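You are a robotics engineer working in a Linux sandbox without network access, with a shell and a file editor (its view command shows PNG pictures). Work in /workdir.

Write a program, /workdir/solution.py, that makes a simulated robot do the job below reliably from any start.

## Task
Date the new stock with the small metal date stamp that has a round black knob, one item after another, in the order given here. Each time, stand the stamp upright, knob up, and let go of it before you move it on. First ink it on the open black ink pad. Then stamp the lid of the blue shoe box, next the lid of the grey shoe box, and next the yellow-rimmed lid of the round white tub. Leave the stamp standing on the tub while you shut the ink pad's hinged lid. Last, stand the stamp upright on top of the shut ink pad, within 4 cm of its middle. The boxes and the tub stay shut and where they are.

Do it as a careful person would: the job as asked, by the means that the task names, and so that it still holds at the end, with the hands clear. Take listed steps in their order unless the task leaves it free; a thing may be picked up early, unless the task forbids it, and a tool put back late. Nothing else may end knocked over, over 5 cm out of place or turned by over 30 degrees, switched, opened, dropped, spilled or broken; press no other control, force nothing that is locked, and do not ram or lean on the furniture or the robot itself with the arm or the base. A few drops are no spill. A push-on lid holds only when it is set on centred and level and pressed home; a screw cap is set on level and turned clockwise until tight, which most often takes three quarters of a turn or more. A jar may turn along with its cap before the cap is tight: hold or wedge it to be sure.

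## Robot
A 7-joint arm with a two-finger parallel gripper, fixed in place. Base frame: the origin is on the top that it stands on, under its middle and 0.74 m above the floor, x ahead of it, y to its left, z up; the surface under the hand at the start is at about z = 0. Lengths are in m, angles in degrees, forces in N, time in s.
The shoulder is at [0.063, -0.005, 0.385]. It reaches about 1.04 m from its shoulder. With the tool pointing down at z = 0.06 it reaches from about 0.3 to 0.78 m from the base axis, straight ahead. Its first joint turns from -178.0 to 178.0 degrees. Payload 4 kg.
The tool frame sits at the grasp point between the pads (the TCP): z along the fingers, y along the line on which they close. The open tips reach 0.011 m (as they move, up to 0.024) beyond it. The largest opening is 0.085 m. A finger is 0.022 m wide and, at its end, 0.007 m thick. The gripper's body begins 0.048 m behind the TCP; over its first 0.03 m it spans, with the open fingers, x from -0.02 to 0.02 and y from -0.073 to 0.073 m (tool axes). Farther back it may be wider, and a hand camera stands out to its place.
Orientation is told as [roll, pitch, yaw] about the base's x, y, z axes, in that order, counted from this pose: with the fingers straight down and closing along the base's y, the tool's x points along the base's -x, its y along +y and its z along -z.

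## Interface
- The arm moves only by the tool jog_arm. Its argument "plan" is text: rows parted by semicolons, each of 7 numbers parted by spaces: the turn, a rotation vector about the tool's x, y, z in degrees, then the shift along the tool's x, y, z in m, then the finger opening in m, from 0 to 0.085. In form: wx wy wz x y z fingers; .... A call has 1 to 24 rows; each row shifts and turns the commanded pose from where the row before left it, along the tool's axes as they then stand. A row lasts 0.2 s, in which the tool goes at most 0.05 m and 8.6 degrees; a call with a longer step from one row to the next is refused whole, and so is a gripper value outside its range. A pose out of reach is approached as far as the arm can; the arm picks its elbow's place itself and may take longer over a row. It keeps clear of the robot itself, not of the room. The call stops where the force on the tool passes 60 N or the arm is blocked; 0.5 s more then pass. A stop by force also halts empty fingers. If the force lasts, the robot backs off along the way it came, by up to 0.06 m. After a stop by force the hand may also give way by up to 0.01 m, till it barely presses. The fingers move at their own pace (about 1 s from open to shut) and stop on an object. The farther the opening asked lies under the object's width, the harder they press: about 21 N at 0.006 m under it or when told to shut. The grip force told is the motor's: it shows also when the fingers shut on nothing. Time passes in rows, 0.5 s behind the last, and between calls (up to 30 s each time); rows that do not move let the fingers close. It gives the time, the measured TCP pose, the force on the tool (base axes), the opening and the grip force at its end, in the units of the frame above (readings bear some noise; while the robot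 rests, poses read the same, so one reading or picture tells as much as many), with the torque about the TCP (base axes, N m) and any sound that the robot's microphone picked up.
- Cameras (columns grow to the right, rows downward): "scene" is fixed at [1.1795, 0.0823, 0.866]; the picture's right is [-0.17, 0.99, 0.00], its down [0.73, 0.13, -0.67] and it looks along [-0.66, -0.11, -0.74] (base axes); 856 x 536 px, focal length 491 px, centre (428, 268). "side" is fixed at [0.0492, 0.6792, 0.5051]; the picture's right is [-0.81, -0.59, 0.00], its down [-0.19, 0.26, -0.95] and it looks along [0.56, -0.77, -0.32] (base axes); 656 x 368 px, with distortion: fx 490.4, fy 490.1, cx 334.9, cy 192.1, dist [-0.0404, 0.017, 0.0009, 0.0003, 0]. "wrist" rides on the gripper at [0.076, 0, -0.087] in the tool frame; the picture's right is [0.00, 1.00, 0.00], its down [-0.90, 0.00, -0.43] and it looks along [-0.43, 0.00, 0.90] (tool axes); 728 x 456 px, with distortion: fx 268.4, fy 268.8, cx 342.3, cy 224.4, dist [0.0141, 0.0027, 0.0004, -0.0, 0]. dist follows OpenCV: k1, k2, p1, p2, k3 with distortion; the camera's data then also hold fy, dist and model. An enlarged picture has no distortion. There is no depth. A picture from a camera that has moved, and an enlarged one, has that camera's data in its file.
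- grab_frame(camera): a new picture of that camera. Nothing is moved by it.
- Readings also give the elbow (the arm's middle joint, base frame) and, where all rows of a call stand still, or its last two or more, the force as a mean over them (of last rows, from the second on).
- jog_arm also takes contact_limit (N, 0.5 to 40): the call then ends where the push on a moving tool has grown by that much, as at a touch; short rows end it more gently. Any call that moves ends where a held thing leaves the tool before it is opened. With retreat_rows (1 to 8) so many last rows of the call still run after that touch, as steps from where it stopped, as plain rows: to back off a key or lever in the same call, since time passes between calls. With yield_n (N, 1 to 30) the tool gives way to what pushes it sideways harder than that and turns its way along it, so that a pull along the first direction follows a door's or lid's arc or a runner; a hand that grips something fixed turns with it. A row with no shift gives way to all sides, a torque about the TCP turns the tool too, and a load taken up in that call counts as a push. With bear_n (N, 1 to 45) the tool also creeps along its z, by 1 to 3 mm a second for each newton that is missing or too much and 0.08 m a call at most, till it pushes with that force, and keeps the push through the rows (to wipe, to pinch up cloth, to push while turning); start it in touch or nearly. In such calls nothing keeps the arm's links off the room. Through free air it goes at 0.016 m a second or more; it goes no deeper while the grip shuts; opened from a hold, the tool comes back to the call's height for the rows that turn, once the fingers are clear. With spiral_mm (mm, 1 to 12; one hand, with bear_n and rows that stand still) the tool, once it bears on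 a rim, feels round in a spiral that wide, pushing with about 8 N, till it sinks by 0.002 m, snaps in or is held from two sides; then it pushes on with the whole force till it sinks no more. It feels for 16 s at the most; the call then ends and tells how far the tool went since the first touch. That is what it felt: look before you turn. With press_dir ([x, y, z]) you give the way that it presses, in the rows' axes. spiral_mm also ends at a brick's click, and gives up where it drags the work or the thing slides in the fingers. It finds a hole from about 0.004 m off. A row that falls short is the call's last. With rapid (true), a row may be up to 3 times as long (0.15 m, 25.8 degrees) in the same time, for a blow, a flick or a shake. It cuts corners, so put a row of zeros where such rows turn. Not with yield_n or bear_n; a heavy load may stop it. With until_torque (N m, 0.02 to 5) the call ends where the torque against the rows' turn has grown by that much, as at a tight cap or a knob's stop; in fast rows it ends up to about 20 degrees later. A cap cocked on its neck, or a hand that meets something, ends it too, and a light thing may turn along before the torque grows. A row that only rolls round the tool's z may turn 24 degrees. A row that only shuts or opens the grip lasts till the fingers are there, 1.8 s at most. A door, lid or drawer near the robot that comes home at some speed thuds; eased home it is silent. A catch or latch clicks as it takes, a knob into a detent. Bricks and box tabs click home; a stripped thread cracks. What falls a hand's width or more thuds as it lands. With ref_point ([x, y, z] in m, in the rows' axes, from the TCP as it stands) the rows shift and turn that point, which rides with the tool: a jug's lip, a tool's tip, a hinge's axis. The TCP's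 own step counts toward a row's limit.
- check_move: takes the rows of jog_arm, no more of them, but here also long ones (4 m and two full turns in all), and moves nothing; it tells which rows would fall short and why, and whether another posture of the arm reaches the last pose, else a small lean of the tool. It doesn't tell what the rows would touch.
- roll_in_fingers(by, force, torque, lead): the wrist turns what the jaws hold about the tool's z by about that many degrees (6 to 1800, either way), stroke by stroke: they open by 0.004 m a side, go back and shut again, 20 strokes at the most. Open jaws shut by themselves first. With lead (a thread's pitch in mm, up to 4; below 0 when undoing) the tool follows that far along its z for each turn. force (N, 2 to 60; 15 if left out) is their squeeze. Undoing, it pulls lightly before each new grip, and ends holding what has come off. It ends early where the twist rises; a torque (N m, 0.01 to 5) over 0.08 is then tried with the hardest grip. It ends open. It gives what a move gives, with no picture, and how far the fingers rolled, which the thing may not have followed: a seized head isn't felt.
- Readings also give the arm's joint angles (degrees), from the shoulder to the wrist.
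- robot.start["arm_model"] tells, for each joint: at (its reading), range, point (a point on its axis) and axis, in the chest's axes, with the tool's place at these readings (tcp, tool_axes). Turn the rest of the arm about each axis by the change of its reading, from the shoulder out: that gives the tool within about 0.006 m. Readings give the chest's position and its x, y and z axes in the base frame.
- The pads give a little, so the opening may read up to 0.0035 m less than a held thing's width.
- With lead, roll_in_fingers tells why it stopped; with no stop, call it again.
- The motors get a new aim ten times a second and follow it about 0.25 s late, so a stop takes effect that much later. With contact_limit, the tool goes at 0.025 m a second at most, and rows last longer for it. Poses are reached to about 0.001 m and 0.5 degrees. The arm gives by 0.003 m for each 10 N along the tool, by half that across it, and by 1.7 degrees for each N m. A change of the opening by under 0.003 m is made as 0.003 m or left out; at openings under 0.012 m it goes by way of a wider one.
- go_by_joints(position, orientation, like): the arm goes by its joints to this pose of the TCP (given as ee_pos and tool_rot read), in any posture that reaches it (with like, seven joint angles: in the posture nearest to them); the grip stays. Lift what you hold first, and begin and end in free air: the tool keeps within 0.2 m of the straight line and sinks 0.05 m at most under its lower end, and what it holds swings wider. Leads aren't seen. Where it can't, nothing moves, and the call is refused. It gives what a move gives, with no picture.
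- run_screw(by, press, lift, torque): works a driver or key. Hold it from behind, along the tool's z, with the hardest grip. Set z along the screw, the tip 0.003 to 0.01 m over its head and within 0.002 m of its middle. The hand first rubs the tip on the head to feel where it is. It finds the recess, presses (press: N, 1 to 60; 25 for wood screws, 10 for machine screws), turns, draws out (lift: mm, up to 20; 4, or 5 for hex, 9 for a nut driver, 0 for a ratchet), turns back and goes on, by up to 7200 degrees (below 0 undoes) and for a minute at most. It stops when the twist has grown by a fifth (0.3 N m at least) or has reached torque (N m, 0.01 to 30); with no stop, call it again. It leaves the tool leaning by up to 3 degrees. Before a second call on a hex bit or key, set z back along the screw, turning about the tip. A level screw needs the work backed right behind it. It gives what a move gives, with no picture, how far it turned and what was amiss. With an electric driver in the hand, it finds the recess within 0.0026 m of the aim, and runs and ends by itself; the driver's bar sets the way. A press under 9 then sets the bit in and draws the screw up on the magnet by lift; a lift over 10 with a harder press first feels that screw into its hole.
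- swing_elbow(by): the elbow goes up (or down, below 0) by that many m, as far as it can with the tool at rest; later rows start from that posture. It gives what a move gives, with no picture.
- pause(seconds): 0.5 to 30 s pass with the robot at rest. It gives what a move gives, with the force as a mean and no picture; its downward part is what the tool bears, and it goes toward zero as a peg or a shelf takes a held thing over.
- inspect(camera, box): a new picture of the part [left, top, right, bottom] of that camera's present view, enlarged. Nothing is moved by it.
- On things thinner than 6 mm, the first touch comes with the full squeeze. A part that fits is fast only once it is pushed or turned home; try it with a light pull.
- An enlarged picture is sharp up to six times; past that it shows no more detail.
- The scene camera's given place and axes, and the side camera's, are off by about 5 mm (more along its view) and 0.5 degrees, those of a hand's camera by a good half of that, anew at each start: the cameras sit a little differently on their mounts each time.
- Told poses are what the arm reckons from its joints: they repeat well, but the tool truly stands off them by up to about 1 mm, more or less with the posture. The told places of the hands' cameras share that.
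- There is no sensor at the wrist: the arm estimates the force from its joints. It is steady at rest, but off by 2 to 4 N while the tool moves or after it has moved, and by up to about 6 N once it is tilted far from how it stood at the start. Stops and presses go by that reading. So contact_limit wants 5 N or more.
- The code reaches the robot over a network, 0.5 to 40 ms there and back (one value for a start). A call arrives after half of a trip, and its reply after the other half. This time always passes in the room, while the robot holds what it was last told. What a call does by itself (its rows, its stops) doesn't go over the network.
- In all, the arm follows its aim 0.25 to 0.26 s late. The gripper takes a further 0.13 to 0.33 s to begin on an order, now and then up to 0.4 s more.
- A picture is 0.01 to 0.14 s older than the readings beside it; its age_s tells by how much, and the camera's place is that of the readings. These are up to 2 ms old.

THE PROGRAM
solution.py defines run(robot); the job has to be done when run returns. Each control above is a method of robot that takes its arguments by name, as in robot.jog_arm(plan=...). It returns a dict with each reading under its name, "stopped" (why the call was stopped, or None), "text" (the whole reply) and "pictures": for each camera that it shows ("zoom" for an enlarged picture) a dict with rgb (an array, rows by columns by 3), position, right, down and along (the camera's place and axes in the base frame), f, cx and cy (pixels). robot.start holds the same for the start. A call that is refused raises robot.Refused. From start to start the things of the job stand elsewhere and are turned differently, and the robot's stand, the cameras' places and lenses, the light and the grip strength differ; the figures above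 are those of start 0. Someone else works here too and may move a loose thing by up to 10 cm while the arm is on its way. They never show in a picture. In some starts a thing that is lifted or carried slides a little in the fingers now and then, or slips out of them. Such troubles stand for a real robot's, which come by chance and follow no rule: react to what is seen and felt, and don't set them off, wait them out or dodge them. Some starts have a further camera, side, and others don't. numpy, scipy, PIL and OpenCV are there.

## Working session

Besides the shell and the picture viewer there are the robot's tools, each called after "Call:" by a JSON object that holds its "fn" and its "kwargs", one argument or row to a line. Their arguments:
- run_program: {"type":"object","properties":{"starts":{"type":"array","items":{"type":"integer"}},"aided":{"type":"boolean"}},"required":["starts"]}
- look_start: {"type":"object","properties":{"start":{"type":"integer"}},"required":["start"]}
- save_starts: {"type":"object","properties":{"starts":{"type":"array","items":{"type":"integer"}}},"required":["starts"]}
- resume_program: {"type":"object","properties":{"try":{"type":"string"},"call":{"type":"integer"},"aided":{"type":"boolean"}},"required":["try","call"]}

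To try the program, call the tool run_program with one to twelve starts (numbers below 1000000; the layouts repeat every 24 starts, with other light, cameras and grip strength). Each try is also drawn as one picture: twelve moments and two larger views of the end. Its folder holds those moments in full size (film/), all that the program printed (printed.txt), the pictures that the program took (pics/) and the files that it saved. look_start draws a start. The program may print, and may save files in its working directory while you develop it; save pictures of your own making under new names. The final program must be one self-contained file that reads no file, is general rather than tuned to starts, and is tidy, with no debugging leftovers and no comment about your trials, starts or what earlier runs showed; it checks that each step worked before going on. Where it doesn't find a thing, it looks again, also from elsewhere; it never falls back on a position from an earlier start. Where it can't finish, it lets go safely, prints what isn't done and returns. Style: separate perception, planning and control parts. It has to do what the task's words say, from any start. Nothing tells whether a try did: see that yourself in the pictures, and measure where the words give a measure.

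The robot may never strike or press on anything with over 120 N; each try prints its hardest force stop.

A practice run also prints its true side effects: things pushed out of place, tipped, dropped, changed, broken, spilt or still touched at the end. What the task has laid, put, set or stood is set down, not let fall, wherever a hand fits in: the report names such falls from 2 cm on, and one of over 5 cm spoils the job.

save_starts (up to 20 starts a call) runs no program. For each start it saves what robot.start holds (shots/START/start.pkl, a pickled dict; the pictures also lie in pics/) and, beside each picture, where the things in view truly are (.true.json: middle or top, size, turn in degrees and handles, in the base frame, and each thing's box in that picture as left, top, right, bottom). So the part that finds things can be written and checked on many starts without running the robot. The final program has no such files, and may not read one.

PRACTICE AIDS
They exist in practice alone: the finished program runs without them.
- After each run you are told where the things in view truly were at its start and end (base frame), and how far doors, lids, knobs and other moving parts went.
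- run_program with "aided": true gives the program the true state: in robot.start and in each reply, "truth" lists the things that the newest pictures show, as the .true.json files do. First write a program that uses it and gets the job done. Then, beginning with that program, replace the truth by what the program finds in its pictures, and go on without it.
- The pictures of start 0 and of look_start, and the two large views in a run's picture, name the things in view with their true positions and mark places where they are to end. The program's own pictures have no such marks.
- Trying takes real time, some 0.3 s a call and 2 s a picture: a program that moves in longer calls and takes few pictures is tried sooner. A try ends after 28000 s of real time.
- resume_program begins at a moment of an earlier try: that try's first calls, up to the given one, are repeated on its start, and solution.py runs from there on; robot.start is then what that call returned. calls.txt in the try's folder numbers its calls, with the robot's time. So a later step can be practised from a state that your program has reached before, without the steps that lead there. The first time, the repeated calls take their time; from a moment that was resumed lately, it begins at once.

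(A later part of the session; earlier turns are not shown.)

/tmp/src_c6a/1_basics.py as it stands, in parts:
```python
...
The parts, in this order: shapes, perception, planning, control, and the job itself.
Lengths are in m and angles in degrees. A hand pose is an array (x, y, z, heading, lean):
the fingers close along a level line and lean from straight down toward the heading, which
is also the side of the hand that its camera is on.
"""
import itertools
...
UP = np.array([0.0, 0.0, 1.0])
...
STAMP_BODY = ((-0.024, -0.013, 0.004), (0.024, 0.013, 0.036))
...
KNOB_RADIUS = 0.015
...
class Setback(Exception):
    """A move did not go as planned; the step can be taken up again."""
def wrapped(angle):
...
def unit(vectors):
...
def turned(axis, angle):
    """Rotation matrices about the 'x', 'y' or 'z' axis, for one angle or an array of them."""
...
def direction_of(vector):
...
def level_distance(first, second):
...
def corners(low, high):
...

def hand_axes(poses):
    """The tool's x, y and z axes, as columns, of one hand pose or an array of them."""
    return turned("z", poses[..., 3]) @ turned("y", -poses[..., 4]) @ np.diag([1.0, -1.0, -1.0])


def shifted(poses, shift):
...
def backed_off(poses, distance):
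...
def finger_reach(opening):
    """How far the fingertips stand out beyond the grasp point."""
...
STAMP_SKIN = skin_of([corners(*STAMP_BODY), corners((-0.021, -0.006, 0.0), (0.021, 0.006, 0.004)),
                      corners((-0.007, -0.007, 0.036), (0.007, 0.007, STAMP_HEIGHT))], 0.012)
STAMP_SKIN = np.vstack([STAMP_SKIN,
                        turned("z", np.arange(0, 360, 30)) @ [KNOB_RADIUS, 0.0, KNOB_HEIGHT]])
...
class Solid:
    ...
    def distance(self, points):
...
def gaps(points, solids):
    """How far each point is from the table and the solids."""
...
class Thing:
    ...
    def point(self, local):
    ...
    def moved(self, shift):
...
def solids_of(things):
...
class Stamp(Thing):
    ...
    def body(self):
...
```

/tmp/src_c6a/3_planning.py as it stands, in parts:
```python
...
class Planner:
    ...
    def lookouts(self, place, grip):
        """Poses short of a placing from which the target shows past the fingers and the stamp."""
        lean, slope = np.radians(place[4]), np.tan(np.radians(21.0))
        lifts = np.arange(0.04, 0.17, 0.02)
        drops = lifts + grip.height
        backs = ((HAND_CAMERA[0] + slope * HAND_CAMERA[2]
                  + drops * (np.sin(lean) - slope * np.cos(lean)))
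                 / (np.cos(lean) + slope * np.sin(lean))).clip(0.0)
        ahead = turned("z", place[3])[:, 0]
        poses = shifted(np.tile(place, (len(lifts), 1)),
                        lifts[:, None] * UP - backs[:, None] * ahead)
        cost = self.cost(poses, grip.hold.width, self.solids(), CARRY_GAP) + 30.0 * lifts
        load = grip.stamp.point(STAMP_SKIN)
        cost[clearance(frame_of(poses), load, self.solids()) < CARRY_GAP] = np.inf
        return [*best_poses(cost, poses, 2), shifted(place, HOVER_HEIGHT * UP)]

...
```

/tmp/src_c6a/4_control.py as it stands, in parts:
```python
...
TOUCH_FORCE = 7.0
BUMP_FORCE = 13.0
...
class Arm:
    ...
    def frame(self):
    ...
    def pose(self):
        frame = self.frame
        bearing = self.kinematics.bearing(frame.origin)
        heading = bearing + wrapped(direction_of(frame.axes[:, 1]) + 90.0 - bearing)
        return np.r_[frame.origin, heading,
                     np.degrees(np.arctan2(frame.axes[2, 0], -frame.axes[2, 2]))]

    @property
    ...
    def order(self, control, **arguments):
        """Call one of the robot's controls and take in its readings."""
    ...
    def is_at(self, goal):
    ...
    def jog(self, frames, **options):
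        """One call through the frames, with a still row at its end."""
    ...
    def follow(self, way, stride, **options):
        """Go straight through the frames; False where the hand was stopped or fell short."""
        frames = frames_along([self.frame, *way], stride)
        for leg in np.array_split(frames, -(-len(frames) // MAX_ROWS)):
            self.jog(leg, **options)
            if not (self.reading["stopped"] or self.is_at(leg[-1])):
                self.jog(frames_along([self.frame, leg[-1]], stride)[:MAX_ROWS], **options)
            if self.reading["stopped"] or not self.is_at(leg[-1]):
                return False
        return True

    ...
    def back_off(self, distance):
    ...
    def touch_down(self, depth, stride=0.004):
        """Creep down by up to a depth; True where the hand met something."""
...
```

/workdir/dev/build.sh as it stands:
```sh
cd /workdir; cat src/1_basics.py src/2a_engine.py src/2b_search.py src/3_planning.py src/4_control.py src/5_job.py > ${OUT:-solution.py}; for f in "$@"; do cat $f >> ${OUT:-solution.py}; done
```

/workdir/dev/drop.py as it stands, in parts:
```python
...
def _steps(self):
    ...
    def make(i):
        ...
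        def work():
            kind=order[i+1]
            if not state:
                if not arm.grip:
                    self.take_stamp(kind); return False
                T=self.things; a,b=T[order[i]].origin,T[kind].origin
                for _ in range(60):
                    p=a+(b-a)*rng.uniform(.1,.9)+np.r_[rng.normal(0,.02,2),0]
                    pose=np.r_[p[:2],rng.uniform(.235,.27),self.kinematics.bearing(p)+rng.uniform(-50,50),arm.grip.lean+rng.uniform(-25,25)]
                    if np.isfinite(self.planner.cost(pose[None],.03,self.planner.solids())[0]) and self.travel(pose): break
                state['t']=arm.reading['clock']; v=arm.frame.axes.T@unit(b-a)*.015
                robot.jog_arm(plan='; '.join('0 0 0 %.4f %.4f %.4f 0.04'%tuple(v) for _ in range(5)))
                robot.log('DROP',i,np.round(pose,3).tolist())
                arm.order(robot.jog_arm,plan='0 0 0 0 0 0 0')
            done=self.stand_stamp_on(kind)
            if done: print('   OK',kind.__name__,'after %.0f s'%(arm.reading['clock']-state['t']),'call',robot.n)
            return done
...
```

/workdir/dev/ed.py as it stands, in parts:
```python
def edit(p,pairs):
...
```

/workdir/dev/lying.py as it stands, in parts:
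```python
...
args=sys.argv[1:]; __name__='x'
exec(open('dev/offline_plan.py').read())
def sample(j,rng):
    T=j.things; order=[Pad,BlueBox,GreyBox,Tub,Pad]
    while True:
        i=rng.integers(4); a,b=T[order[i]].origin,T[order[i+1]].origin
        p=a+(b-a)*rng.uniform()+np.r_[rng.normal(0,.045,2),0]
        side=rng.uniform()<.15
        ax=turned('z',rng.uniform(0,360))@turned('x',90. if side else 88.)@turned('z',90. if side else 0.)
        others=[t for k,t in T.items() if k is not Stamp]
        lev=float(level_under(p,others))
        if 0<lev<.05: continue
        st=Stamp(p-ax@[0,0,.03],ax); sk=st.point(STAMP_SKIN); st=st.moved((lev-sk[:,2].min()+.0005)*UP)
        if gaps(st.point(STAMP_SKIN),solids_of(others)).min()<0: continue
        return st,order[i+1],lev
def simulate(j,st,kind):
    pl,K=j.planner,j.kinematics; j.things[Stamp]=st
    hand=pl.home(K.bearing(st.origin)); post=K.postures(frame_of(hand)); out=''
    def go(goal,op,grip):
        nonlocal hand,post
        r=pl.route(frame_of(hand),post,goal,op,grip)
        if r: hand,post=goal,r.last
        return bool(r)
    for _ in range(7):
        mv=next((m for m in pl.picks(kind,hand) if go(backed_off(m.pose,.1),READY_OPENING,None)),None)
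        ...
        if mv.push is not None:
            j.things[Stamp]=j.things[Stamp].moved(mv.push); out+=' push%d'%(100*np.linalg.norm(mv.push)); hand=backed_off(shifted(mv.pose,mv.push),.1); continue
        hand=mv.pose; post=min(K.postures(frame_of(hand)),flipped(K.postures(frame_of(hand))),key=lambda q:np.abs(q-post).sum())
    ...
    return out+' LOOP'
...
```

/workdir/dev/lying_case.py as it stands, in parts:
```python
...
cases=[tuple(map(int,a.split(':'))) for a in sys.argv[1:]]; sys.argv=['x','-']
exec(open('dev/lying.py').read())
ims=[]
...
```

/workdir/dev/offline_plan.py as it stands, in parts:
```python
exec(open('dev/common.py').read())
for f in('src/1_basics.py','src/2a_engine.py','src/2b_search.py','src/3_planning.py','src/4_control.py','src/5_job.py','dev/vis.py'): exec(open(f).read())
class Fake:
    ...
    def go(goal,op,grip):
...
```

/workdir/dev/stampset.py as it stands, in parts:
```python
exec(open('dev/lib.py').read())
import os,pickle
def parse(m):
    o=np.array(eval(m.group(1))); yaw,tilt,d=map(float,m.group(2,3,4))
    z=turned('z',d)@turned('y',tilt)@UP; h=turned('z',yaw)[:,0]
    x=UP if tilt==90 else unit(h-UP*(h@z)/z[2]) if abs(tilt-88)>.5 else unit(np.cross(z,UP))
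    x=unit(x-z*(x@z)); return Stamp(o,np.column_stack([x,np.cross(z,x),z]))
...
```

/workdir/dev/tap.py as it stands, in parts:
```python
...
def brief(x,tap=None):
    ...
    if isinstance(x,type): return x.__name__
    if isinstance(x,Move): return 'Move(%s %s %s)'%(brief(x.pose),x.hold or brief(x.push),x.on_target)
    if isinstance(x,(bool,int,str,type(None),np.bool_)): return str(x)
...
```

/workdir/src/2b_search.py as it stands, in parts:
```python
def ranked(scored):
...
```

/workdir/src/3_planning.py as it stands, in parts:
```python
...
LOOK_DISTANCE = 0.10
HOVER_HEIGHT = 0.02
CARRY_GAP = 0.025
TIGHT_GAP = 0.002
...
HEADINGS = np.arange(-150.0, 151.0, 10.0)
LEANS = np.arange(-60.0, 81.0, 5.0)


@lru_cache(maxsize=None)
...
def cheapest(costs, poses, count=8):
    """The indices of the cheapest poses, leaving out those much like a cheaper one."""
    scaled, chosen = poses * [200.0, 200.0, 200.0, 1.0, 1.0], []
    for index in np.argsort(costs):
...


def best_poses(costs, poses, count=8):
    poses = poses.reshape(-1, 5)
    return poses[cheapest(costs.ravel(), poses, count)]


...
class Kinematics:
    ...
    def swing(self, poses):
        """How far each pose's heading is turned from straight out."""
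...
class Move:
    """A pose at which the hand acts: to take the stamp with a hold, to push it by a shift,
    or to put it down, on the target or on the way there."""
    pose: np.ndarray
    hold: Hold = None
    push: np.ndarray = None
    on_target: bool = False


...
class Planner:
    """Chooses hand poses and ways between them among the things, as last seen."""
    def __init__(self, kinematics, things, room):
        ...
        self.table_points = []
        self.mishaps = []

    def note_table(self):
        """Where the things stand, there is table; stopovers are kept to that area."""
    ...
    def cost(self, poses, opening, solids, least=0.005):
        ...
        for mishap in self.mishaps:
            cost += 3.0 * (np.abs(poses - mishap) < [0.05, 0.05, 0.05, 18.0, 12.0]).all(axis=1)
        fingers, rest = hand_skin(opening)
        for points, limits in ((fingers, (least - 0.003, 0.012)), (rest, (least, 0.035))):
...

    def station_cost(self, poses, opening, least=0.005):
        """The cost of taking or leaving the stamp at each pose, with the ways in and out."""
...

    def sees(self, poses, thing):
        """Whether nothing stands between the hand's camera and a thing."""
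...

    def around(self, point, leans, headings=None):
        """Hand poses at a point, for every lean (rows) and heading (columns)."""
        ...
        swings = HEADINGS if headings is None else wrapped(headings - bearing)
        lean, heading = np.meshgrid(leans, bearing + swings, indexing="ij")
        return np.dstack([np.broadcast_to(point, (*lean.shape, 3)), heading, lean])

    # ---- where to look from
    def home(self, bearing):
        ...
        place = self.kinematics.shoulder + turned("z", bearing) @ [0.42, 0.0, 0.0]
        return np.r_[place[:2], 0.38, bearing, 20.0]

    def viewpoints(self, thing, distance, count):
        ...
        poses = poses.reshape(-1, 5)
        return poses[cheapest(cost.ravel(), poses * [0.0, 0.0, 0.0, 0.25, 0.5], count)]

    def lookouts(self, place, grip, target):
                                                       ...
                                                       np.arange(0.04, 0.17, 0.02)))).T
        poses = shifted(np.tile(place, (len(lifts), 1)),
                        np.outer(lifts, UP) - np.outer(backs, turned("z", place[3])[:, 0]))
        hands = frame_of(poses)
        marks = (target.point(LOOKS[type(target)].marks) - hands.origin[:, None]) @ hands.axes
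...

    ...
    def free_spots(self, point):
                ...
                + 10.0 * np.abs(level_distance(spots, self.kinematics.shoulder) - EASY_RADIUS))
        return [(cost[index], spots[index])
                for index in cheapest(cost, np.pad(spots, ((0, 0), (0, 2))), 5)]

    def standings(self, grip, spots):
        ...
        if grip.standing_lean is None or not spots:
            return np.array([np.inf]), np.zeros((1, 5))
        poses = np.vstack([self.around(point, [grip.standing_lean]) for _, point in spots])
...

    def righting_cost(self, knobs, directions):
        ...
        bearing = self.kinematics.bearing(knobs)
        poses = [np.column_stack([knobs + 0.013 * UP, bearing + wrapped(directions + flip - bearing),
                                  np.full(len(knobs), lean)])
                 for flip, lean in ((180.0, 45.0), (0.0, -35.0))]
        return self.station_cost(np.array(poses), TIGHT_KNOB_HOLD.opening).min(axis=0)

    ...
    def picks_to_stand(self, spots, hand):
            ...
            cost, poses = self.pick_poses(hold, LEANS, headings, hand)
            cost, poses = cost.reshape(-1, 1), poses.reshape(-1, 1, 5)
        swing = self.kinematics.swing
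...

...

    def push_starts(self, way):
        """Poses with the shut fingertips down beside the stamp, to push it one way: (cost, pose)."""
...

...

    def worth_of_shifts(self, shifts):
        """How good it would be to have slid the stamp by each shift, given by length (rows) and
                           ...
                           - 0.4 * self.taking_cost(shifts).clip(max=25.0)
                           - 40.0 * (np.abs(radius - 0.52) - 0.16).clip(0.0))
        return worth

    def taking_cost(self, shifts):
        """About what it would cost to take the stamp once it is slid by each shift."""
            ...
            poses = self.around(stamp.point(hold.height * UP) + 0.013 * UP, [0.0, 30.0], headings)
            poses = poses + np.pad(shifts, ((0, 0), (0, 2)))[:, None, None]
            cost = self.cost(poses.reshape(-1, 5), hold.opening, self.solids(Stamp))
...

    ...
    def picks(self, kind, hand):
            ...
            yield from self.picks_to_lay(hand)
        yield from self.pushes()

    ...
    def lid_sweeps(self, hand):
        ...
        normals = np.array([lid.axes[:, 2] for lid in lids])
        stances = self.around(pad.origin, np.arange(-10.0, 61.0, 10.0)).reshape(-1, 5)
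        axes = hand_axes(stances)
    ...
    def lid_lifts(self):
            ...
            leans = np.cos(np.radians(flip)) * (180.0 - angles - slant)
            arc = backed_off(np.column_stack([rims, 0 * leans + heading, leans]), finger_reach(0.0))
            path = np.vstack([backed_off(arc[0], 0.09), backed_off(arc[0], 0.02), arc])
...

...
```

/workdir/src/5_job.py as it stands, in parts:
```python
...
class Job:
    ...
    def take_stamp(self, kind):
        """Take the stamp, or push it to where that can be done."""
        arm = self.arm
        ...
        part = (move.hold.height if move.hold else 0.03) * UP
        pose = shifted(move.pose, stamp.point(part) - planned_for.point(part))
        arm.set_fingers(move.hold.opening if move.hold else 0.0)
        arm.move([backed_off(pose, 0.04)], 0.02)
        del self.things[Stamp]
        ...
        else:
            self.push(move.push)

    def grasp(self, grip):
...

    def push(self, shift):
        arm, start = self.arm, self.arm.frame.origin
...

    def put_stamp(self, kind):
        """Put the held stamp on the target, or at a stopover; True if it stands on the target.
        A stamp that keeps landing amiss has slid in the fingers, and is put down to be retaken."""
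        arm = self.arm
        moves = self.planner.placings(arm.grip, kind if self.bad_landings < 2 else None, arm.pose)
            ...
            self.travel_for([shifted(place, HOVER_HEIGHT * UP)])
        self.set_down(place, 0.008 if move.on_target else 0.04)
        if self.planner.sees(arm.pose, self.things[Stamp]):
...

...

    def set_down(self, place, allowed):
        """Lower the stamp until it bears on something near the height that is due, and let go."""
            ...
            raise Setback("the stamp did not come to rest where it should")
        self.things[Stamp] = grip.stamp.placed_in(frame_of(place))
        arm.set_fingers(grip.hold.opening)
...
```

```bash
cd /workdir; python3 - <<'EOF'
import sys,re; sys.path.insert(0,'dev')
from ed import edit
edit('1_basics.py',[('''Lengths are in m and angles in degrees. A hand pose is an array (x, y, z, heading, lean):
the fingers close along a level line and lean from straight down toward the heading, which
is also the side of the hand that its camera is on.
''','''Lengths are in m and angles in degrees. A hand pose is an array (x, y, z, heading, lean, bank):
the fingers lean from straight down toward the heading, which is also the side of the hand
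that its camera is on, and the bank tips the line on which they close out of the level.
'''),
('''def hand_axes(poses):
    """The tool's x, y and z axes, as columns, of one hand pose or an array of them."""
    return turned("z", poses[..., 3]) @ turned("y", -poses[..., 4]) @ np.diag([1.0, -1.0, -1.0])
''','''def hand_poses(points, heading=0.0, lean=0.0, bank=0.0):
    """One hand pose or an array of them, from parts that broadcast together."""
    return np.stack(np.broadcast_arrays(*np.moveaxis(points, -1, 0), heading, lean, bank), axis=-1)


def listed(poses):
    return poses.reshape(-1, 6)


def hand_axes(poses):
    """The tool's x, y and z axes, as columns, of one hand pose or an array of them."""
    return (turned("z", poses[..., 3]) @ turned("y", -poses[..., 4])
            @ turned("x", 180.0 + poses[..., 5]))
''')])
p='/workdir/src/3_planning.py'; s=open(p).read()
s=s.replace('stances = self.around(pad.origin, np.arange(-10.0, 61.0, 10.0)).reshape(-1, 5)','stances = listed(self.around(pad.origin, np.arange(-10.0, 61.0, 10.0)))')
s=s.replace('poses.reshape(-1, 5)','listed(poses)').replace('poses.reshape(-1, 1, 5)','listed(poses)[:, None]').replace('np.zeros((1, 5))','np.zeros((1, 6))')
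open(p,'w').write(s)
edit('3_planning.py',[
('poses * [200.0, 200.0, 200.0, 1.0, 1.0], []','poses * [200.0, 200.0, 200.0, 1.0, 1.0, 1.0], []'),
('HOVER_HEIGHT = 0.02\nCARRY_GAP = 0.025','HOVER_HEIGHT = 0.03\nCARRY_GAP = 0.028'),
('LEANS = np.arange(-60.0, 81.0, 5.0)\n','LEANS = np.arange(-60.0, 81.0, 5.0)\nBANKS = np.arange(-40.0, 41.0, 20.0)\n'),
('''            cost += 3.0 * (np.abs(poses - mishap) < [0.05, 0.05, 0.05, 18.0, 12.0]).all(axis=1)
''','''            cost += 3.0 * (np.abs(poses - mishap) < [0.05, 0.05, 0.05, 18, 12, 12]).all(axis=1)
'''),
(('    def station_cost(self, poses, opening','    def sees(self'),
'''    def station_cost(self, poses, opening, least=0.005, solids=None):
        """The cost of working on the stamp at each pose, with the ways in and out."""
        flat, solids = listed(poses), solids or self.solids(Stamp)
        cost = (self.cost(flat, opening, solids, least) + (self.kinematics.swing(flat) / 150.0) ** 2
                + (flat[:, 4] / np.where(flat[:, 4] > 0, 60.0, 40.0)) ** 2 + (flat[:, 5] / 40) ** 2)
        for others in (backed_off(flat, 0.02), backed_off(flat, 0.05),
                       backed_off(flat, LOOK_DISTANCE), shifted(flat, 0.04 * UP)):
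            usable = np.isfinite(cost)
            cost[usable] += 0.15 * self.cost(others[usable], opening, solids, least)
        return cost.reshape(poses.shape[:-1])

'''),
('''        lean, heading = np.meshgrid(leans, bearing + swings, indexing="ij")
        return np.dstack([np.broadcast_to(point, (*lean.shape, 3)), heading, lean])
''','''        return hand_poses(point, bearing + swings, np.array(leans)[:, None])
'''),
('return np.r_[place[:2], 0.38, bearing, 20.0]','return hand_poses(np.r_[place[:2], 0.38], bearing, 20.0)'),
('poses * [0.0, 0.0, 0.0, 0.25, 0.5], count)','poses * [0.0, 0.0, 0.0, 0.25, 0.5, 0.0], count)'),
('''        return [(cost[index], spots[index])
                for index in cheapest(cost, np.pad(spots, ((0, 0), (0, 2))), 5)]
''','''        return [(cost[index], spots[index]) for index in cheapest(cost, hand_poses(spots), 5)]
'''),
('''        poses = [np.column_stack([knobs + 0.013 * UP, bearing + wrapped(directions + flip - bearing),
                                  np.full(len(knobs), lean)])
''','''        poses = [hand_poses(knobs + 0.013 * UP, bearing + wrapped(directions + flip - bearing), lean)
'''),
('poses = poses + np.pad(shifts, ((0, 0), (0, 2)))[:, None, None]','poses = poses + hand_poses(shifts)[:, None, None]'),
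('backed_off(np.column_stack([rims, 0 * leans + heading, leans]), finger_reach(0.0))','backed_off(hand_poses(rims, heading, leans), finger_reach(0.0))'),
('''    """A pose at which the hand acts: to take the stamp with a hold, to push it by a shift,
    or to put it down, on the target or on the way there."""
    pose: np.ndarray
    hold: Hold = None
    push: np.ndarray = None
''','''    """A pose at which the hand acts: to take the stamp with a hold, to slide it by a shift,
    from behind or from above, or to put it down, on the target or on the way there."""
    pose: np.ndarray
    hold: Hold = None
    slide: np.ndarray = None
    from_above: bool = False
'''),
(('    def push_starts(self, way):','    def worth_of_shifts'),
'''    def touches(self, points, stamp, count):
        """The best (cost, pose) pairs that bring the shut fingertips down to one of the points."""
        headings = direction_of(self.things[GreyBox].axes[:, 0]) + np.arange(0.0, 360.0, 15.0)
        leans = [-20.0, -5.0, 0.0, 5.0, 15.0, 30.0, 45.0, 60.0]
        poses = np.array([self.around(point, leans, headings) for point in points])
        poses = listed(poses[..., None, :] + hand_poses(np.zeros(3), bank=BANKS))
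        lowest = np.abs(hand_axes(poses)[:, 2, :2]) @ [0.011, 0.007]
        poses = shifted(backed_off(poses, finger_reach(0.0)), np.outer(lowest, UP))
        cost = (self.station_cost(poses, 0.0, TIGHT_GAP, self.solids(Stamp) + stamp.solids())
                + 100.0 * np.repeat(points[:, 2] - points[0, 2], len(poses) // len(points)))
        return [(cost[index], poses[index]) for index in cheapest(cost, poses, count)]

    def push_starts(self, way):
        """Touches beside the stamp, to push it one way."""
        stamp = self.things[Stamp]
        line = stamp.point(0.025 * UP) - np.arange(0.02, 0.1, 0.002)[:, None] * way
        gap = np.min([solid.distance(line) for solid in stamp.solids()], axis=0)
        levels = stamp.point(STAMP_SKIN)[:, 2]
        foot = line[np.argmax(gap > 0.018)] * [1.0, 1.0, 0.0]
        heights = np.linspace(levels.min() + 0.007, levels.max() - 0.011, 2)
        return self.touches(foot + np.outer(heights, UP), stamp, 8)

    def drag_starts(self):
        """Touches on the body of a lying stamp, to drag it any way."""
        stamp = self.things[Stamp]
        if abs(stamp.tilt - 90.0) > 20.0:
            return []
        top = np.r_[stamp.body[:2], stamp.point(corners(*STAMP_BODY))[:, 2].max()]
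        return self.touches(top[None], stamp.moved(-0.008 * UP), 16)

    def slides(self):
        """Ways to push or drag the stamp into the open."""
        lengths = np.arange(0.02, 0.27, 0.02)
        ways = turned("z", np.arange(0, 360, 15)) @ self.things[GreyBox].axes[:, 0]
        worths = self.worth_of_shifts(lengths[:, None, None] * ways).T - 5.0 * lengths
        drags = [(cost + 3.0, pose, True) for cost, pose in self.drag_starts()]
        moves = []
        for worth, way in zip(worths, ways):
            if np.isfinite(worth[1]):
                shifts = (lengths[:, None] + 0.008) * way
                pushes = [(cost, pose, False) for cost, pose in self.push_starts(way)]
                for cost, pose, from_above in pushes + drags:
                    costs = self.cost(pose + hand_poses(shifts), 0.0, self.solids(Stamp), TIGHT_GAP)
                    gains = (worth - 0.2 * (cost + np.maximum.accumulate(costs)))[1:]
                    move = Move(pose, slide=shifts[1 + gains.argmax()], from_above=from_above)
                    moves.append((gains.max(), move))
        return [move for gain, move in ranked(moves) if np.isfinite(gain)]

'''),
('yield from self.pushes()','yield from self.slides()'),
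('''        poses = shifted(np.tile(place, (len(lifts), 1)),
                        np.outer(lifts, UP) - np.outer(backs, turned("z", place[3])[:, 0]))
''','''        ahead = turned("z", place[3])[:, 0]
        poses = place + hand_poses(np.outer(lifts, UP) - np.outer(backs, ahead))
'''),
])
edit('4_control.py',[
('''        heading = bearing + wrapped(direction_of(frame.axes[:, 1]) + 90.0 - bearing)
        return np.r_[frame.origin, heading,
                     np.degrees(np.arctan2(frame.axes[2, 0], -frame.axes[2, 2]))]
''','''        heading, dip, turn = Rotation.from_matrix(frame.axes).as_euler("ZYX", degrees=True)
        return hand_poses(frame.origin, bearing + wrapped(heading - bearing), -dip,
                          wrapped(turn - 180.0))
'''),
('''            if not (self.reading["stopped"] or self.is_at(leg[-1])):
                self.jog(frames''','''            pressed = np.linalg.norm(self.reading["contact_force"]) > BUMP_FORCE
            if not (self.reading["stopped"] or self.is_at(leg[-1]) or pressed):
                self.jog(frames''')])
edit('5_job.py',[
('"""Take the stamp, or push it to where that can be done."""','"""Take the stamp, or slide it to where that can be done."""'),
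('''        pose = shifted(move.pose, stamp.point(part) - planned_for.point(part))
''','''        pose = shifted(move.pose, stamp.point(part) - planned_for.point(part)
                       + 0.006 * move.from_above * UP)
'''),
('''            self.push(move.push)
''','''            self.slide(move)
'''),
(('    def push(self, shift):','    def put_stamp'),'''    def slide(self, move):
        arm, shift = self.arm, move.slide
        if move.from_above and not arm.touch_down(0.02, 0.002):
            raise Setback("the fingers missed the stamp")
        start = arm.frame.origin
        if move.from_above:
            arm.shift(shift - 0.002 * UP, 0.005, contact_limit=BUMP_FORCE)
        else:
            arm.shift(shift, 0.005, contact_limit=TOUCH_FORCE)
        self.last_stamp = self.last_stamp.moved(arm.frame.origin - start)
        arm.shift(0.01 * (UP if move.from_above else -unit(shift)))
        arm.back_off(LOOK_DISTANCE)

'''),
('''        """Put the held stamp on the target, or at a stopover; True if it stands on the target.
        A stamp that keeps landing amiss has slid in the fingers, and is put down to be retaken."""
''','''        """Put the held stamp on the target, or at a stopover; True if it stands on the target.
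        A stamp that keeps landing amiss has turned in the fingers, and is put down to be retaken."""
'''),
('self.set_down(place, 0.008 if move.on_target else 0.04)','self.set_down(place, 0.010 if move.on_target else 0.05)'),
(('    def set_down(self, place, allowed):','        self.things[Stamp] = grip.stamp.placed_in'),'''    def set_down(self, place, overshoot):
        """Lower the stamp until it bears on something, and let go. It touches early where it has
        slid down in the fingers; that counts once a second touch agrees."""
        arm, grip = self.arm, self.arm.grip
        touched = arm.touch_down(arm.pose[2] - place[2] + overshoot)
        if touched and arm.pose[2] > place[2] + 0.008:
            touched = arm.shift(0.006 * UP) and arm.touch_down(0.014, 0.002)
        if not touched:
            self.bad_landings += 1
            raise Setback("the stamp did not come to rest where it should")
'''),
])
for f,pairs in {'dev/lying.py':[('mv.push','mv.slide'),("' push%d'%(","(' drag%d' if mv.from_above else ' push%d')%("),('.02*UP','HOVER_HEIGHT*UP')],'dev/tap.py':[('x.push','x.slide'),("x.on_target)","(x.on_target,x.from_above))"),("'push'","'slide'")],'dev/drop.py':[("arm.grip.lean+rng.uniform(-25,25)]","arm.grip.lean+rng.uniform(-25,25),0]")],'dev/offline_plan.py':[('.02*UP','HOVER_HEIGHT*UP')]}.items():
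    s=open(f).read()
    for a,b in pairs:
        assert a in s,(f,a); s=s.replace(a,b)
    open(f,'w').write(s)
s=open('dev/lying.py').read()
s=s.replace("        return st,order[i+1],lev","""        if HARD and not lev:
            way=turned('z',rng.uniform(0,360))[:,0]; d=0
            while gaps(st.moved((d+.002)*way+.004*UP).point(STAMP_SKIN),solids_of(others)+j.planner.solids()[:1]).min()>0.001 and d<.1: d+=.002
            if d>=.1: continue
            st=st.moved(d*way)
        if HARD and lev: continue
        return st,order[i+1],lev""")
s=s.replace("def sample(","import os\nHARD=int(os.environ.get('HARD',0))\nif os.environ.get('NOBANK'): BANKS=np.zeros(1)\nif os.environ.get('NODRAG'): Planner.drag_starts=lambda s:[]\ndef sample(")
open('dev/lying.py','w').write(s)
EOF
export OMP_NUM_THREADS=1; python3 dev/offline_plan.py 0 2 | cut -c1-260; HARD=1 python3 dev/lying.py 0 1 6
```

```text
0 [2, 13, 4, 8, 4]  P[L-20 40>-20 o0 c0+0 b4u4] B[L25 20>0 o0 c0+0 b1u4] G[L35 0>-50 o0 c0+0 b12u4] T[L35 -50>-30 o0 c0+0 b9u4] lid(-25,-10) P[L15 -20>-20 o0 c0+0 b6u4] J4 124 11s
1 [5, 8, 1, 3, 14]  P[L-30 0>-60 o0 c0+0 b0u6] B[L-35 -50>140 o0 c0+1 b0u4] G[L30 -30>-50 o0 c1+1 b12u4] T[L25 -60>-30 o0 c1+0 b7u4] lid(-89,-10) P[L30 -30>50 o0 c0+0 b7u4] J4 126 12s
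0 0 Tub [0.65, 0.07, 0.02] r0.59 dir91 wall3  drag10 L-10 ok 6s
0 1 GreyBox [0.63, -0.31, 0.02] r0.65 dir20 wall1  push20 L-10 ok 1s
0 2 BlueBox [0.63, -0.02, 0.02] r0.57 dir-102 wall3  drag8 L-10 ok 3s
0 3 Tub [0.73, -0.19, 0.02] r0.69 dir-51 wall2  B-20 lay L-10 ok 1s
0 4 Tub [0.53, -0.03, 0.02] r0.47 dir169 wall0  L0 lay L45 ok 1s
0 5 Tub [0.65, -0.2, 0.02] r0.62 dir0 wall1  L20 lay L-10 ok 1s
```

```bash
cd /workdir; export OMP_NUM_THREADS=1; (HARD=1 timeout 560 python3 dev/lying.py 0 10 10 > /tmp/a.txt & HARD=1 timeout 560 python3 dev/lying.py 10 20 10 > /tmp/b.txt; wait); cat /tmp/a.txt /tmp/b.txt > /tmp/hard_both.txt; wc -l /tmp/hard_both.txt; grep -v ' ok ' /tmp/hard_both.txt; grep -c drag /tmp/hard_both.txt; grep -c push /tmp/hard_both.txt
```

```text
200 /tmp/hard_both.txt
9 0 GreyBox [0.6, -0.13, 0.02] r0.56 dir-106 wall0  drag10 drag4 drag4 drag4 drag4 drag4 drag4 LOOP 13s
9 3 Tub [0.76, 0.02, 0.02] r0.70 dir-43 wall2  NOPICK 1s
9 7 Pad [0.72, 0.07, 0.02] r0.66 dir-97 wall1  NOPLACE 1s
95
8
```

```bash
cd /workdir; export OMP_NUM_THREADS=1; (NOBANK=1 NODRAG=1 HARD=1 timeout 560 python3 dev/lying.py 0 20 10 > /tmp/a.txt & NOBANK=1 HARD=1 timeout 560 python3 dev/lying.py 0 20 10 > /tmp/b.txt; wait); for f in a b; do wc -l /tmp/$f.txt; grep -v ' ok ' /tmp/$f.txt; done
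```

```text
200 /tmp/a.txt
2 5 BlueBox [0.57, 0.46, 0.02] r0.69 dir-21 wall1  NOPICK 1s
2 9 Pad [0.66, 0.74, 0.02] r0.95 dir-69 wall1  push4 NOPICK 0s
3 6 Tub [0.48, -0.11, 0.02] r0.43 dir9 wall1  NOPICK 2s
4 9 Tub [0.91, -0.18, 0.02] r0.87 dir-127 wall1  push4 NOPICK 0s
5 8 GreyBox [0.76, -0.23, 0.02] r0.73 dir-100 wall0  NOPICK 0s
6 3 BlueBox [0.63, -0.0, 0.02] r0.57 dir-47 wall2  push8 push4 push4 push4 push4 push4 push4 LOOP 7s
6 6 BlueBox [0.62, 0.01, 0.02] r0.56 dir-110 wall1  push4 push8 NOPLACE 3s
6 8 Tub [0.6, -0.03, 0.02] r0.55 dir-117 wall1  push8 push4 push6 push4 push4 push4 push4 LOOP 7s
7 2 BlueBox [0.4, 0.03, 0.02] r0.34 dir117 wall1  NOPICK 1s
7 5 Tub [0.33, 0.07, 0.02] r0.28 dir164 wall1  NOPICK 1s
7 6 GreyBox [0.25, 0.07, 0.02] r0.20 dir-5 wall1  NOPICK 0s
7 7 Tub [0.3, 0.0, 0.02] r0.24 dir-109 wall2  push4 NOPICK 1s
8 3 Pad [0.67, 0.13, 0.02] r0.62 dir-68 wall3  NOPICK 1s
8 7 Tub [0.93, 0.01, 0.02] r0.87 dir-69 wall1  NOPICK 0s
9 1 Tub [0.8, 0.05, 0.02] r0.75 dir165 wall1  push4 NOPICK 1s
9 2 Pad [0.7, 0.02, 0.02] r0.64 dir-175 wall2  NOPICK 1s
9 3 Tub [0.76, 0.02, 0.02] r0.70 dir-43 wall2  NOPICK 1s
9 4 Pad [0.91, -0.01, 0.02] r0.85 dir6 wall1  NOPICK 0s
9 7 Pad [0.72, 0.07, 0.02] r0.66 dir-97 wall1  NOPLACE 1s
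9 8 GreyBox [0.6, -0.11, 0.02] r0.55 dir-113 wall1  push4 push4 push4 push4 push4 push4 push4 LOOP 6s
9 9 Pad [0.83, 0.05, 0.02] r0.77 dir98 wall2  NOPICK 0s
10 6 GreyBox [0.28, -0.06, 0.02] r0.23 dir-135 wall1  push4 NOPICK 1s
19 2 Pad [0.87, -0.02, 0.02] r0.81 dir157 wall1  NOPICK 0s
200 /tmp/b.txt
7 6 GreyBox [0.25, 0.07, 0.02] r0.20 dir-5 wall1  NOPICK 0s
9 0 GreyBox [0.6, -0.13, 0.02] r0.56 dir-106 wall0  drag10 drag4 drag4 drag4 drag4 drag4 drag4 LOOP 5s
9 1 Tub [0.8, 0.05, 0.02] r0.75 dir165 wall1  push4 NOPICK 1s
9 3 Tub [0.76, 0.02, 0.02] r0.70 dir-43 wall2  NOPICK 1s
9 7 Pad [0.72, 0.07, 0.02] r0.66 dir-97 wall1  NOPLACE 1s
9 9 Pad [0.83, 0.05, 0.02] r0.77 dir98 wall2  NOPICK 0s
19 2 Pad [0.87, -0.02, 0.02] r0.81 dir157 wall1  NOPICK 0s
```

```bash
cd /workdir; export OMP_NUM_THREADS=1; HARD=1 python3 dev/lying_case.py 9:0 9:3 9:7
```

```text
9 0  drag10 drag4 drag4 drag4 drag4 drag4 drag4 LOOP
9 3  NOPICK
9 7  NOPLACE
```

View /workdir/dev/s.png

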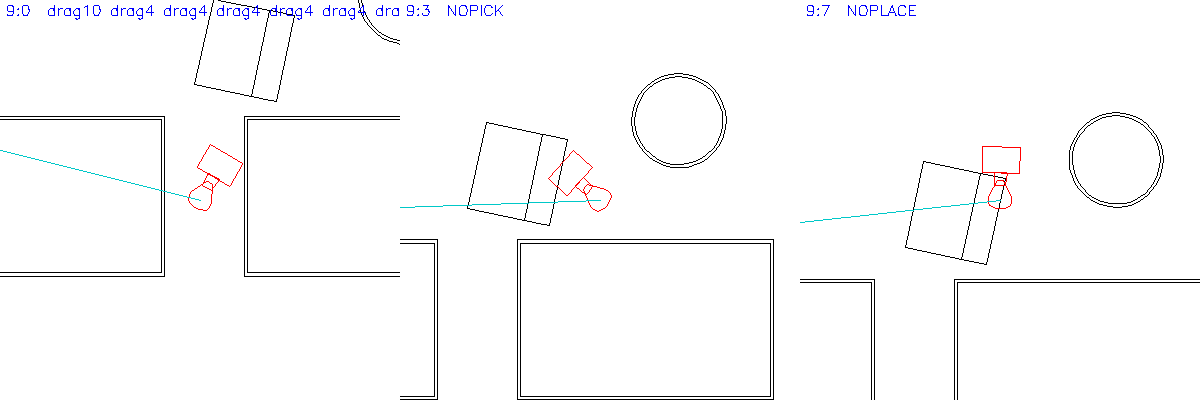

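```bash
cd /workdir; python3 - <<'EOF'
import sys,re; sys.path.insert(0,'dev')
from ed import edit
edit('3_planning.py',[
('''        self.mishaps = []
''','''        self.mishaps = []
        self.dead_ends = []
'''),
(('    def drag_starts(self):','    def slides(self):'),'''    def drag_starts(self):
        """Touches on top of a lying stamp, by preference on its body, to drag it any way."""
        stamp = self.things[Stamp]
        if abs(stamp.tilt - 90.0) > 20.0:
            return []
        body = np.r_[stamp.body[:2], stamp.point(corners(*STAMP_BODY))[:, 2].max()]
        return [(cost + extra, pose)
                for extra, top in ((3.0, body), (12.0, stamp.knob + KNOB_RADIUS * UP))
                for cost, pose in self.touches(top[None], stamp.moved(-0.008 * UP), 12)]

'''),
('drags = [(cost + 3.0, pose, True) for','drags = [(cost, pose, True) for'),
('''                           - 40.0 * (np.abs(radius - 0.52) - 0.16).clip(0.0))
''','''                           - 40.0 * (np.abs(radius - 0.52) - 0.16).clip(0.0)
                           - 3.0 * sum(level_distance(body + shifts, dead_end) < 0.05
                                       for dead_end in self.dead_ends))
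''')])
edit('5_job.py',[('''        start = arm.frame.origin
        if move.from_above:''','''        start = arm.frame.origin
        self.planner.dead_ends.append(self.last_stamp.body)
        if move.from_above:''')])
s=open('dev/lying.py').read()
s=s.replace("j.things[Stamp]=j.things[Stamp].moved(mv.slide);","pl.dead_ends.append(j.things[Stamp].body); j.things[Stamp]=j.things[Stamp].moved(mv.slide);").replace("j.things[Stamp]=st\n","j.things[Stamp]=st; pl.dead_ends.clear()\n").replace("range(7)","range(10)")
open('dev/lying.py','w').write(s)
EOF
export OMP_NUM_THREADS=1; HARD=1 python3 dev/lying_case.py 9:0 9:3 9:7; cat dev/seed.py
python3 - <<'EOF'
s=open('/workdir/dev/drop.py').read()
print(s[:60])
EOF
```

```text
9 0  drag10 drag4 drag12 push4 drag4 drag12 drag4 drag10 drag4 drag10 LOOP
9 3  drag4 L20 lay L-10 ok
9 7  NOPLACE
SEED=7

DROPS=4
def _steps(self):
    arm=self.arm; robot=arm.robot
```

```bash
cd /workdir; bash dev/build.sh dev/tap.py dev/seed.py dev/drop.py
```

```text
(no output)
```

Call:
{"fn": "run_program", "kwargs": {
  "starts": [19,9,7,18],
  "aided": true
}}

```text
start 19: the program ran to its end; ended at 677 s after 378 calls; force stops 0; side effects: dater tipped; dater was dropped, not set down; picture: runs/017_start19/film.png
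truly, at the start (base frame, m): date stamp middle [0.407, 0.165, 0.041], turned -111.0 degrees; ink pad middle [0.559, 0.024, 0.007], turned 118.0 degrees; box lid middle [0.82, -0.175, 0.102], turned 180.0 degrees; box lid middle [0.4, -0.175, 0.102], turned 180.0 degrees; lid middle [0.939, 0.041, 0.106], turned -7.0 degrees; ink pad lid middle [0.511, -0.002, 0.04], turned to 110.1 degrees (shut 0.0, open 180.0); shoe box middle [0.4, -0.175, 0.058], turned 180.0 degrees; shoe box middle [0.82, -0.175, 0.058], turned 180.0 degrees
truly, at the end (base frame, m): date stamp middle [0.602, -0.174, 0.014], turned -114.0 degrees; ink pad middle [0.559, 0.024, 0.007], turned 118.0 degrees; box lid middle [0.82, -0.175, 0.102], turned 180.0 degrees; box lid middle [0.398, -0.175, 0.102], turned 180.0 degrees; lid middle [0.939, 0.041, 0.106], turned -7.0 degrees; ink pad lid middle [0.511, -0.002, 0.04], turned to 110.1 degrees (shut 0.0, open 180.0); shoe box middle [0.82, -0.175, 0.058], turned 180.0 degrees; shoe box middle [0.398, -0.175, 0.058], turned 180.0 degrees; soda crystals tub middle [0.939, 0.041, 0.054], turned -7.0 degrees
truly, parts that move: ink pad lid turns from 0 (shut) to 180 (open) degrees: 110.1 at the start, 110.1 to 110.1 on the way, 110.1 at the end
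   found Stamp([0.855, -0.003, 0.0] yaw 24 tilt 0 dir 0 ERR [0, 1, -1] tyaw -156.0 ttilt 0) call 39
   OK Tub after 50 s call 61
   found Stamp([0.632, -0.22, 0.024] yaw -69 tilt 90 dir 156 ERR [1, -1, 0] tyaw -24.0 ttilt 90) call 85
   found Stamp([0.648, -0.18, 0.013] yaw -108 tilt 88 dir 162 ERR [1, -1, 0] tyaw -108.0 ttilt 88) call 109
   found Stamp([0.648, -0.181, 0.013] yaw -109 tilt 88 dir 161 ERR [2, -1, 1] tyaw -109.0 ttilt 88) call 132
   found Stamp([0.645, -0.183, 0.014] yaw -110 tilt 88 dir 160 ERR [1, -1, 1] tyaw -110.0 ttilt 88) call 156
   found Stamp([0.644, -0.184, 0.014] yaw -110 tilt 88 dir 160 ERR [1, 0, 1] tyaw -110.0 ttilt 88) call 180
   found Stamp([0.642, -0.187, 0.013] yaw -111 tilt 88 dir 159 ERR [1, -1, 0] tyaw -111.0 ttilt 88) call 204
   found Stamp([0.643, -0.186, 0.013] yaw -110 tilt 88 dir 160 ERR [2, -1, 0] tyaw -110.0 ttilt 88) call 228
   found Stamp([0.642, -0.187, 0.013] yaw -110 tilt 88 dir 160 ERR [1, -1, 0] tyaw -110.0 ttilt 88) call 315
   found Stamp([0.642, -0.188, 0.013] yaw -110 tilt 88 dir 160 ERR [1, -1, 0] tyaw -110.0 ttilt 88) call 339
   found Stamp([0.642, -0.188, 0.013] yaw -110 tilt 88 dir 160 ERR [1, 0, 0] tyaw -110.0 ttilt 88) call 363
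Not done: drop1, drop2, drop3 (the stamp has left the fingers).
calls 378 pics 95 clock 677.5 cpu 133 {'take_stamp': 13, 'put_stamp': 1, 'slide': 10, 'find': 11, 'shut_pad': 0, 'go_home': 1}

start 9: the program ran to its end; ended at 660 s after 364 calls; force stops 0; side effects: dater tipped; dater was dropped, not set down; picture: runs/017_start9/film.png
truly, at the start (base frame, m): date stamp middle [0.356, 0.154, 0.041], turned 137.0 degrees; ink pad middle [0.645, 0.058, 0.007], turned -102.0 degrees; box lid middle [0.82, -0.128, 0.102], turned 180.0 degrees; box lid middle [0.4, -0.128, 0.102], turned 180.0 degrees; lid middle [0.862, 0.121, 0.106], turned 81.0 degrees; ink pad lid middle [0.698, 0.046, 0.04], turned to 110.1 degrees (shut 0.0, open 180.0); shoe box middle [0.4, -0.128, 0.058], turned 180.0 degrees
truly, at the end (base frame, m): date stamp middle [0.945, 0.055, 0.024], turned -161.0 degrees; ink pad middle [0.645, 0.058, 0.007], turned -102.0 degrees; box lid middle [0.82, -0.128, 0.102], turned 180.0 degrees; box lid middle [0.4, -0.128, 0.102], turned 180.0 degrees; lid middle [0.862, 0.121, 0.106], turned 81.0 degrees; ink pad lid middle [0.711, 0.043, 0.027], turned to 139.3 degrees (shut 0.0, open 180.0); soda crystals tub middle [0.862, 0.121, 0.054], turned 81.0 degrees; shoe box middle [0.82, -0.128, 0.058], turned 180.0 degrees; shoe box middle [0.4, -0.128, 0.058], turned 180.0 degrees
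truly, parts that move: ink pad lid turns from 0 (shut) to 180 (open) degrees: 110.1 at the start, 110.1 to 139.3 on the way, 139.3 at the end
   found Stamp([0.77, 0.063, 0.0] yaw 29 tilt 0 dir 0 ERR [0, -1, -1] tyaw 29.0 ttilt 0) call 38
   OK Tub after 47 s call 57
   found Stamp([0.506, -0.052, 0.12] yaw 8 tilt 0 dir 0 ERR [-1, 0, 1] tyaw 8.0 ttilt 0) call 80
   OK Tub after 52 s call 102
   found Stamp([0.907, 0.041, 0.024] yaw 154 tilt 90 dir 19 ERR [0, -1, 0] tyaw -161.0 ttilt 90) call 125
   found Stamp([0.907, 0.041, 0.024] yaw 154 tilt 90 dir 19 ERR [-1, -1, 0] tyaw -161.0 ttilt 90) call 149
   found Stamp([0.907, 0.041, 0.024] yaw 154 tilt 90 dir 19 ERR [0, -1, 0] tyaw -161.0 ttilt 90) call 174
   found Stamp([0.907, 0.041, 0.024] yaw 154 tilt 90 dir 19 ERR [-1, -1, 0] tyaw -161.0 ttilt 90) call 199
   found Stamp([0.907, 0.041, 0.024] yaw 154 tilt 90 dir 19 ERR [-1, -1, 0] tyaw -161.0 ttilt 90) call 224
   found Stamp([0.907, 0.041, 0.024] yaw 154 tilt 90 dir 19 ERR [-1, -1, 0] tyaw -161.0 ttilt 90) call 249
   found Stamp([0.907, 0.041, 0.024] yaw 154 tilt 90 dir 19 ERR [-1, -1, 0] tyaw -161.0 ttilt 90) call 274
   found Stamp([0.907, 0.041, 0.024] yaw 154 tilt 90 dir 19 ERR [-1, -1, 0] tyaw -161.0 ttilt 90) call 299
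   found Stamp([0.907, 0.041, 0.024] yaw 154 tilt 90 dir 19 ERR [-1, -1, 0] tyaw -161.0 ttilt 90) call 324
   found Stamp([0.907, 0.041, 0.024] yaw 154 tilt 90 dir 19 ERR [0, -1, 0] tyaw -161.0 ttilt 90) call 349
Not done: drop2, drop3 (the stamp has left the fingers).
calls 364 pics 82 clock 659.5 cpu 97 {'take_stamp': 15, 'put_stamp': 2, 'slide': 10, 'find': 12, 'shut_pad': 0, 'go_home': 1}

start 7: the program ran to its end; ended at 529 s after 264 calls; force stops 0; side effects: dater was dropped, not set down; picture: runs/017_start7/film.png
truly, at the start (base frame, m): date stamp middle [0.564, 0.419, 0.041], turned -131.0 degrees; ink pad middle [0.552, 0.07, 0.007], turned -3.0 degrees; box lid middle [0.294, -0.17, 0.102], turned 90.0 degrees; box lid middle [0.294, 0.25, 0.102], turned 90.0 degrees; lid middle [0.481, -0.089, 0.106], turned -23.0 degrees; ink pad lid middle [0.555, 0.124, 0.04], turned to 110.1 degrees (shut 0.0, open 180.0); green-striped trainer middle [0.07, 0.618, 0.447], turned 180.0 degrees; shoe box middle [0.294, 0.25, 0.058], turned 90.0 degrees; trail shoe middle [0.062, 0.619, 0.278], turned -179.0 degrees; green-striped trainer middle [0.069, 0.731, 0.446], turned 179.0 degrees; knit trainer middle [0.055, 0.628, 0.623], turned -178.0 degrees; trail shoe middle [0.06, 0.731, 0.277], turned 179.0 degrees; mesh trainer middle [0.062, 0.629, 0.101], turned -179.0 degrees
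truly, at the end (base frame, m): date stamp middle [0.275, 0.071, 0.041], turned -149.0 degrees; ink pad middle [0.552, 0.07, 0.007], turned -3.0 degrees; box lid middle [0.294, -0.17, 0.102], turned 90.0 degrees; box lid middle [0.293, 0.251, 0.102], turned 90.0 degrees; lid middle [0.481, -0.089, 0.106], turned -23.0 degrees; ink pad lid middle [0.555, 0.124, 0.04], turned to 110.1 degrees (shut 0.0, open 180.0); soda crystals tub middle [0.481, -0.089, 0.054], turned -23.0 degrees; shoe box middle [0.294, -0.17, 0.058], turned 90.0 degrees; shoe box middle [0.293, 0.251, 0.058], turned 90.0 degrees
truly, parts that move: ink pad lid turns from 0 (shut) to 180 (open) degrees: 110.1 at the start, 110.1 to 110.1 on the way, 110.1 at the end
   found Stamp([0.27, 0.07, 0.0] yaw 28 tilt 0 dir 0 ERR [-1, -1, 0] tyaw -151.0 ttilt 0) call 45
   found Stamp([0.271, 0.07, 0.0] yaw 27 tilt 0 dir 0 ERR [0, -1, 0] tyaw -151.0 ttilt 0) call 67
   found Stamp([0.271, 0.07, 0.0] yaw 26 tilt 0 dir 0 ERR [-1, -1, 0] tyaw -150.0 ttilt 0) call 89
   found Stamp([0.272, 0.07, 0.0] yaw 27 tilt 0 dir 0 ERR [-1, -1, 0] tyaw -150.0 ttilt 0) call 111
   found Stamp([0.273, 0.07, 0.0] yaw 29 tilt 0 dir 0 ERR [0, -1, -1] tyaw -150.0 ttilt 0) call 133
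   found Stamp([0.274, 0.07, 0.0] yaw 27 tilt 0 dir 0 ERR [0, -1, -1] tyaw -149.0 ttilt 0) call 155
   found Stamp([0.603, 0.084, 0.072] yaw 87 tilt 0 dir 0 ERR [328, 13, 71] tyaw -149.0 ttilt 0) call 203
   found Stamp([0.297, 0.077, 0.049] yaw 22 tilt 0 dir 0 ERR [22, 6, 49] tyaw -149.0 ttilt 0) call 245
Not done: drop0, drop1, drop2, drop3 (the stamp has left the fingers).
calls 264 pics 81 clock 528.6 cpu 130 {'take_stamp': 11, 'put_stamp': 0, 'slide': 7, 'find': 8, 'shut_pad': 0, 'go_home': 1}

start 18: the program ran to its end; ended at 454 s after 275 calls; force stops 0; side effects: dater was dropped, not set down; picture: runs/017_start18/film.png
truly, at the start (base frame, m): date stamp middle [0.521, 0.188, 0.041], turned -86.0 degrees; ink pad middle [0.552, 0.084, 0.007], turned 162.0 degrees; box lid middle [0.826, -0.22, 0.102], turned 180.0 degrees; box lid middle [0.406, -0.22, 0.102], turned 180.0 degrees; lid middle [0.816, 0.005, 0.106], turned -87.0 degrees; ink pad lid middle [0.535, 0.032, 0.04], turned to 110.1 degrees (shut 0.0, open 180.0)
truly, at the end (base frame, m): date stamp middle [0.552, 0.086, 0.054], turned 70.0 degrees; ink pad middle [0.552, 0.084, 0.007], turned 162.0 degrees; box lid middle [0.826, -0.22, 0.102], turned 180.0 degrees; box lid middle [0.406, -0.22, 0.102], turned 180.0 degrees; lid middle [0.816, 0.005, 0.106], turned -87.0 degrees; ink pad lid middle [0.535, 0.032, 0.04], turned to 110.2 degrees (shut 0.0, open 180.0); shoe box middle [0.406, -0.22, 0.058], turned 180.0 degrees; soda crystals tub middle [0.816, 0.005, 0.054], turned -87.0 degrees; shoe box middle [0.826, -0.22, 0.058], turned 180.0 degrees
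truly, parts that move: ink pad lid turns from 0 (shut) to 180 (open) degrees: 110.1 at the start, 110.1 to 110.2 on the way, 110.2 at the end
   found Stamp([0.7, -0.031, 0.024] yaw -66 tilt 90 dir 159 ERR [0, -1, 0] tyaw -21.0 ttilt 90) call 40
   OK Tub after 70 s call 68
   found Stamp([0.517, -0.177, 0.133] yaw -22 tilt 88 dir -112 ERR [0, 0, 0] tyaw -23.0 ttilt 88) call 94
   OK Tub after 77 s call 135
   found Stamp([0.638, 0.069, 0.024] yaw 165 tilt 90 dir 30 ERR [5, 3, 2] tyaw -151.0 ttilt 104) call 163
   OK Pad after 96 s call 208
   found Stamp([0.636, 0.01, 0.024] yaw 144 tilt 90 dir 9 ERR [0, -1, 0] tyaw -177.0 ttilt 90) call 230
   OK Pad after 85 s call 274
calls 275 pics 66 clock 454.4 cpu 63 {'take_stamp': 11, 'put_stamp': 6, 'slide': 0, 'find': 5, 'shut_pad': 0, 'go_home': 1}
```

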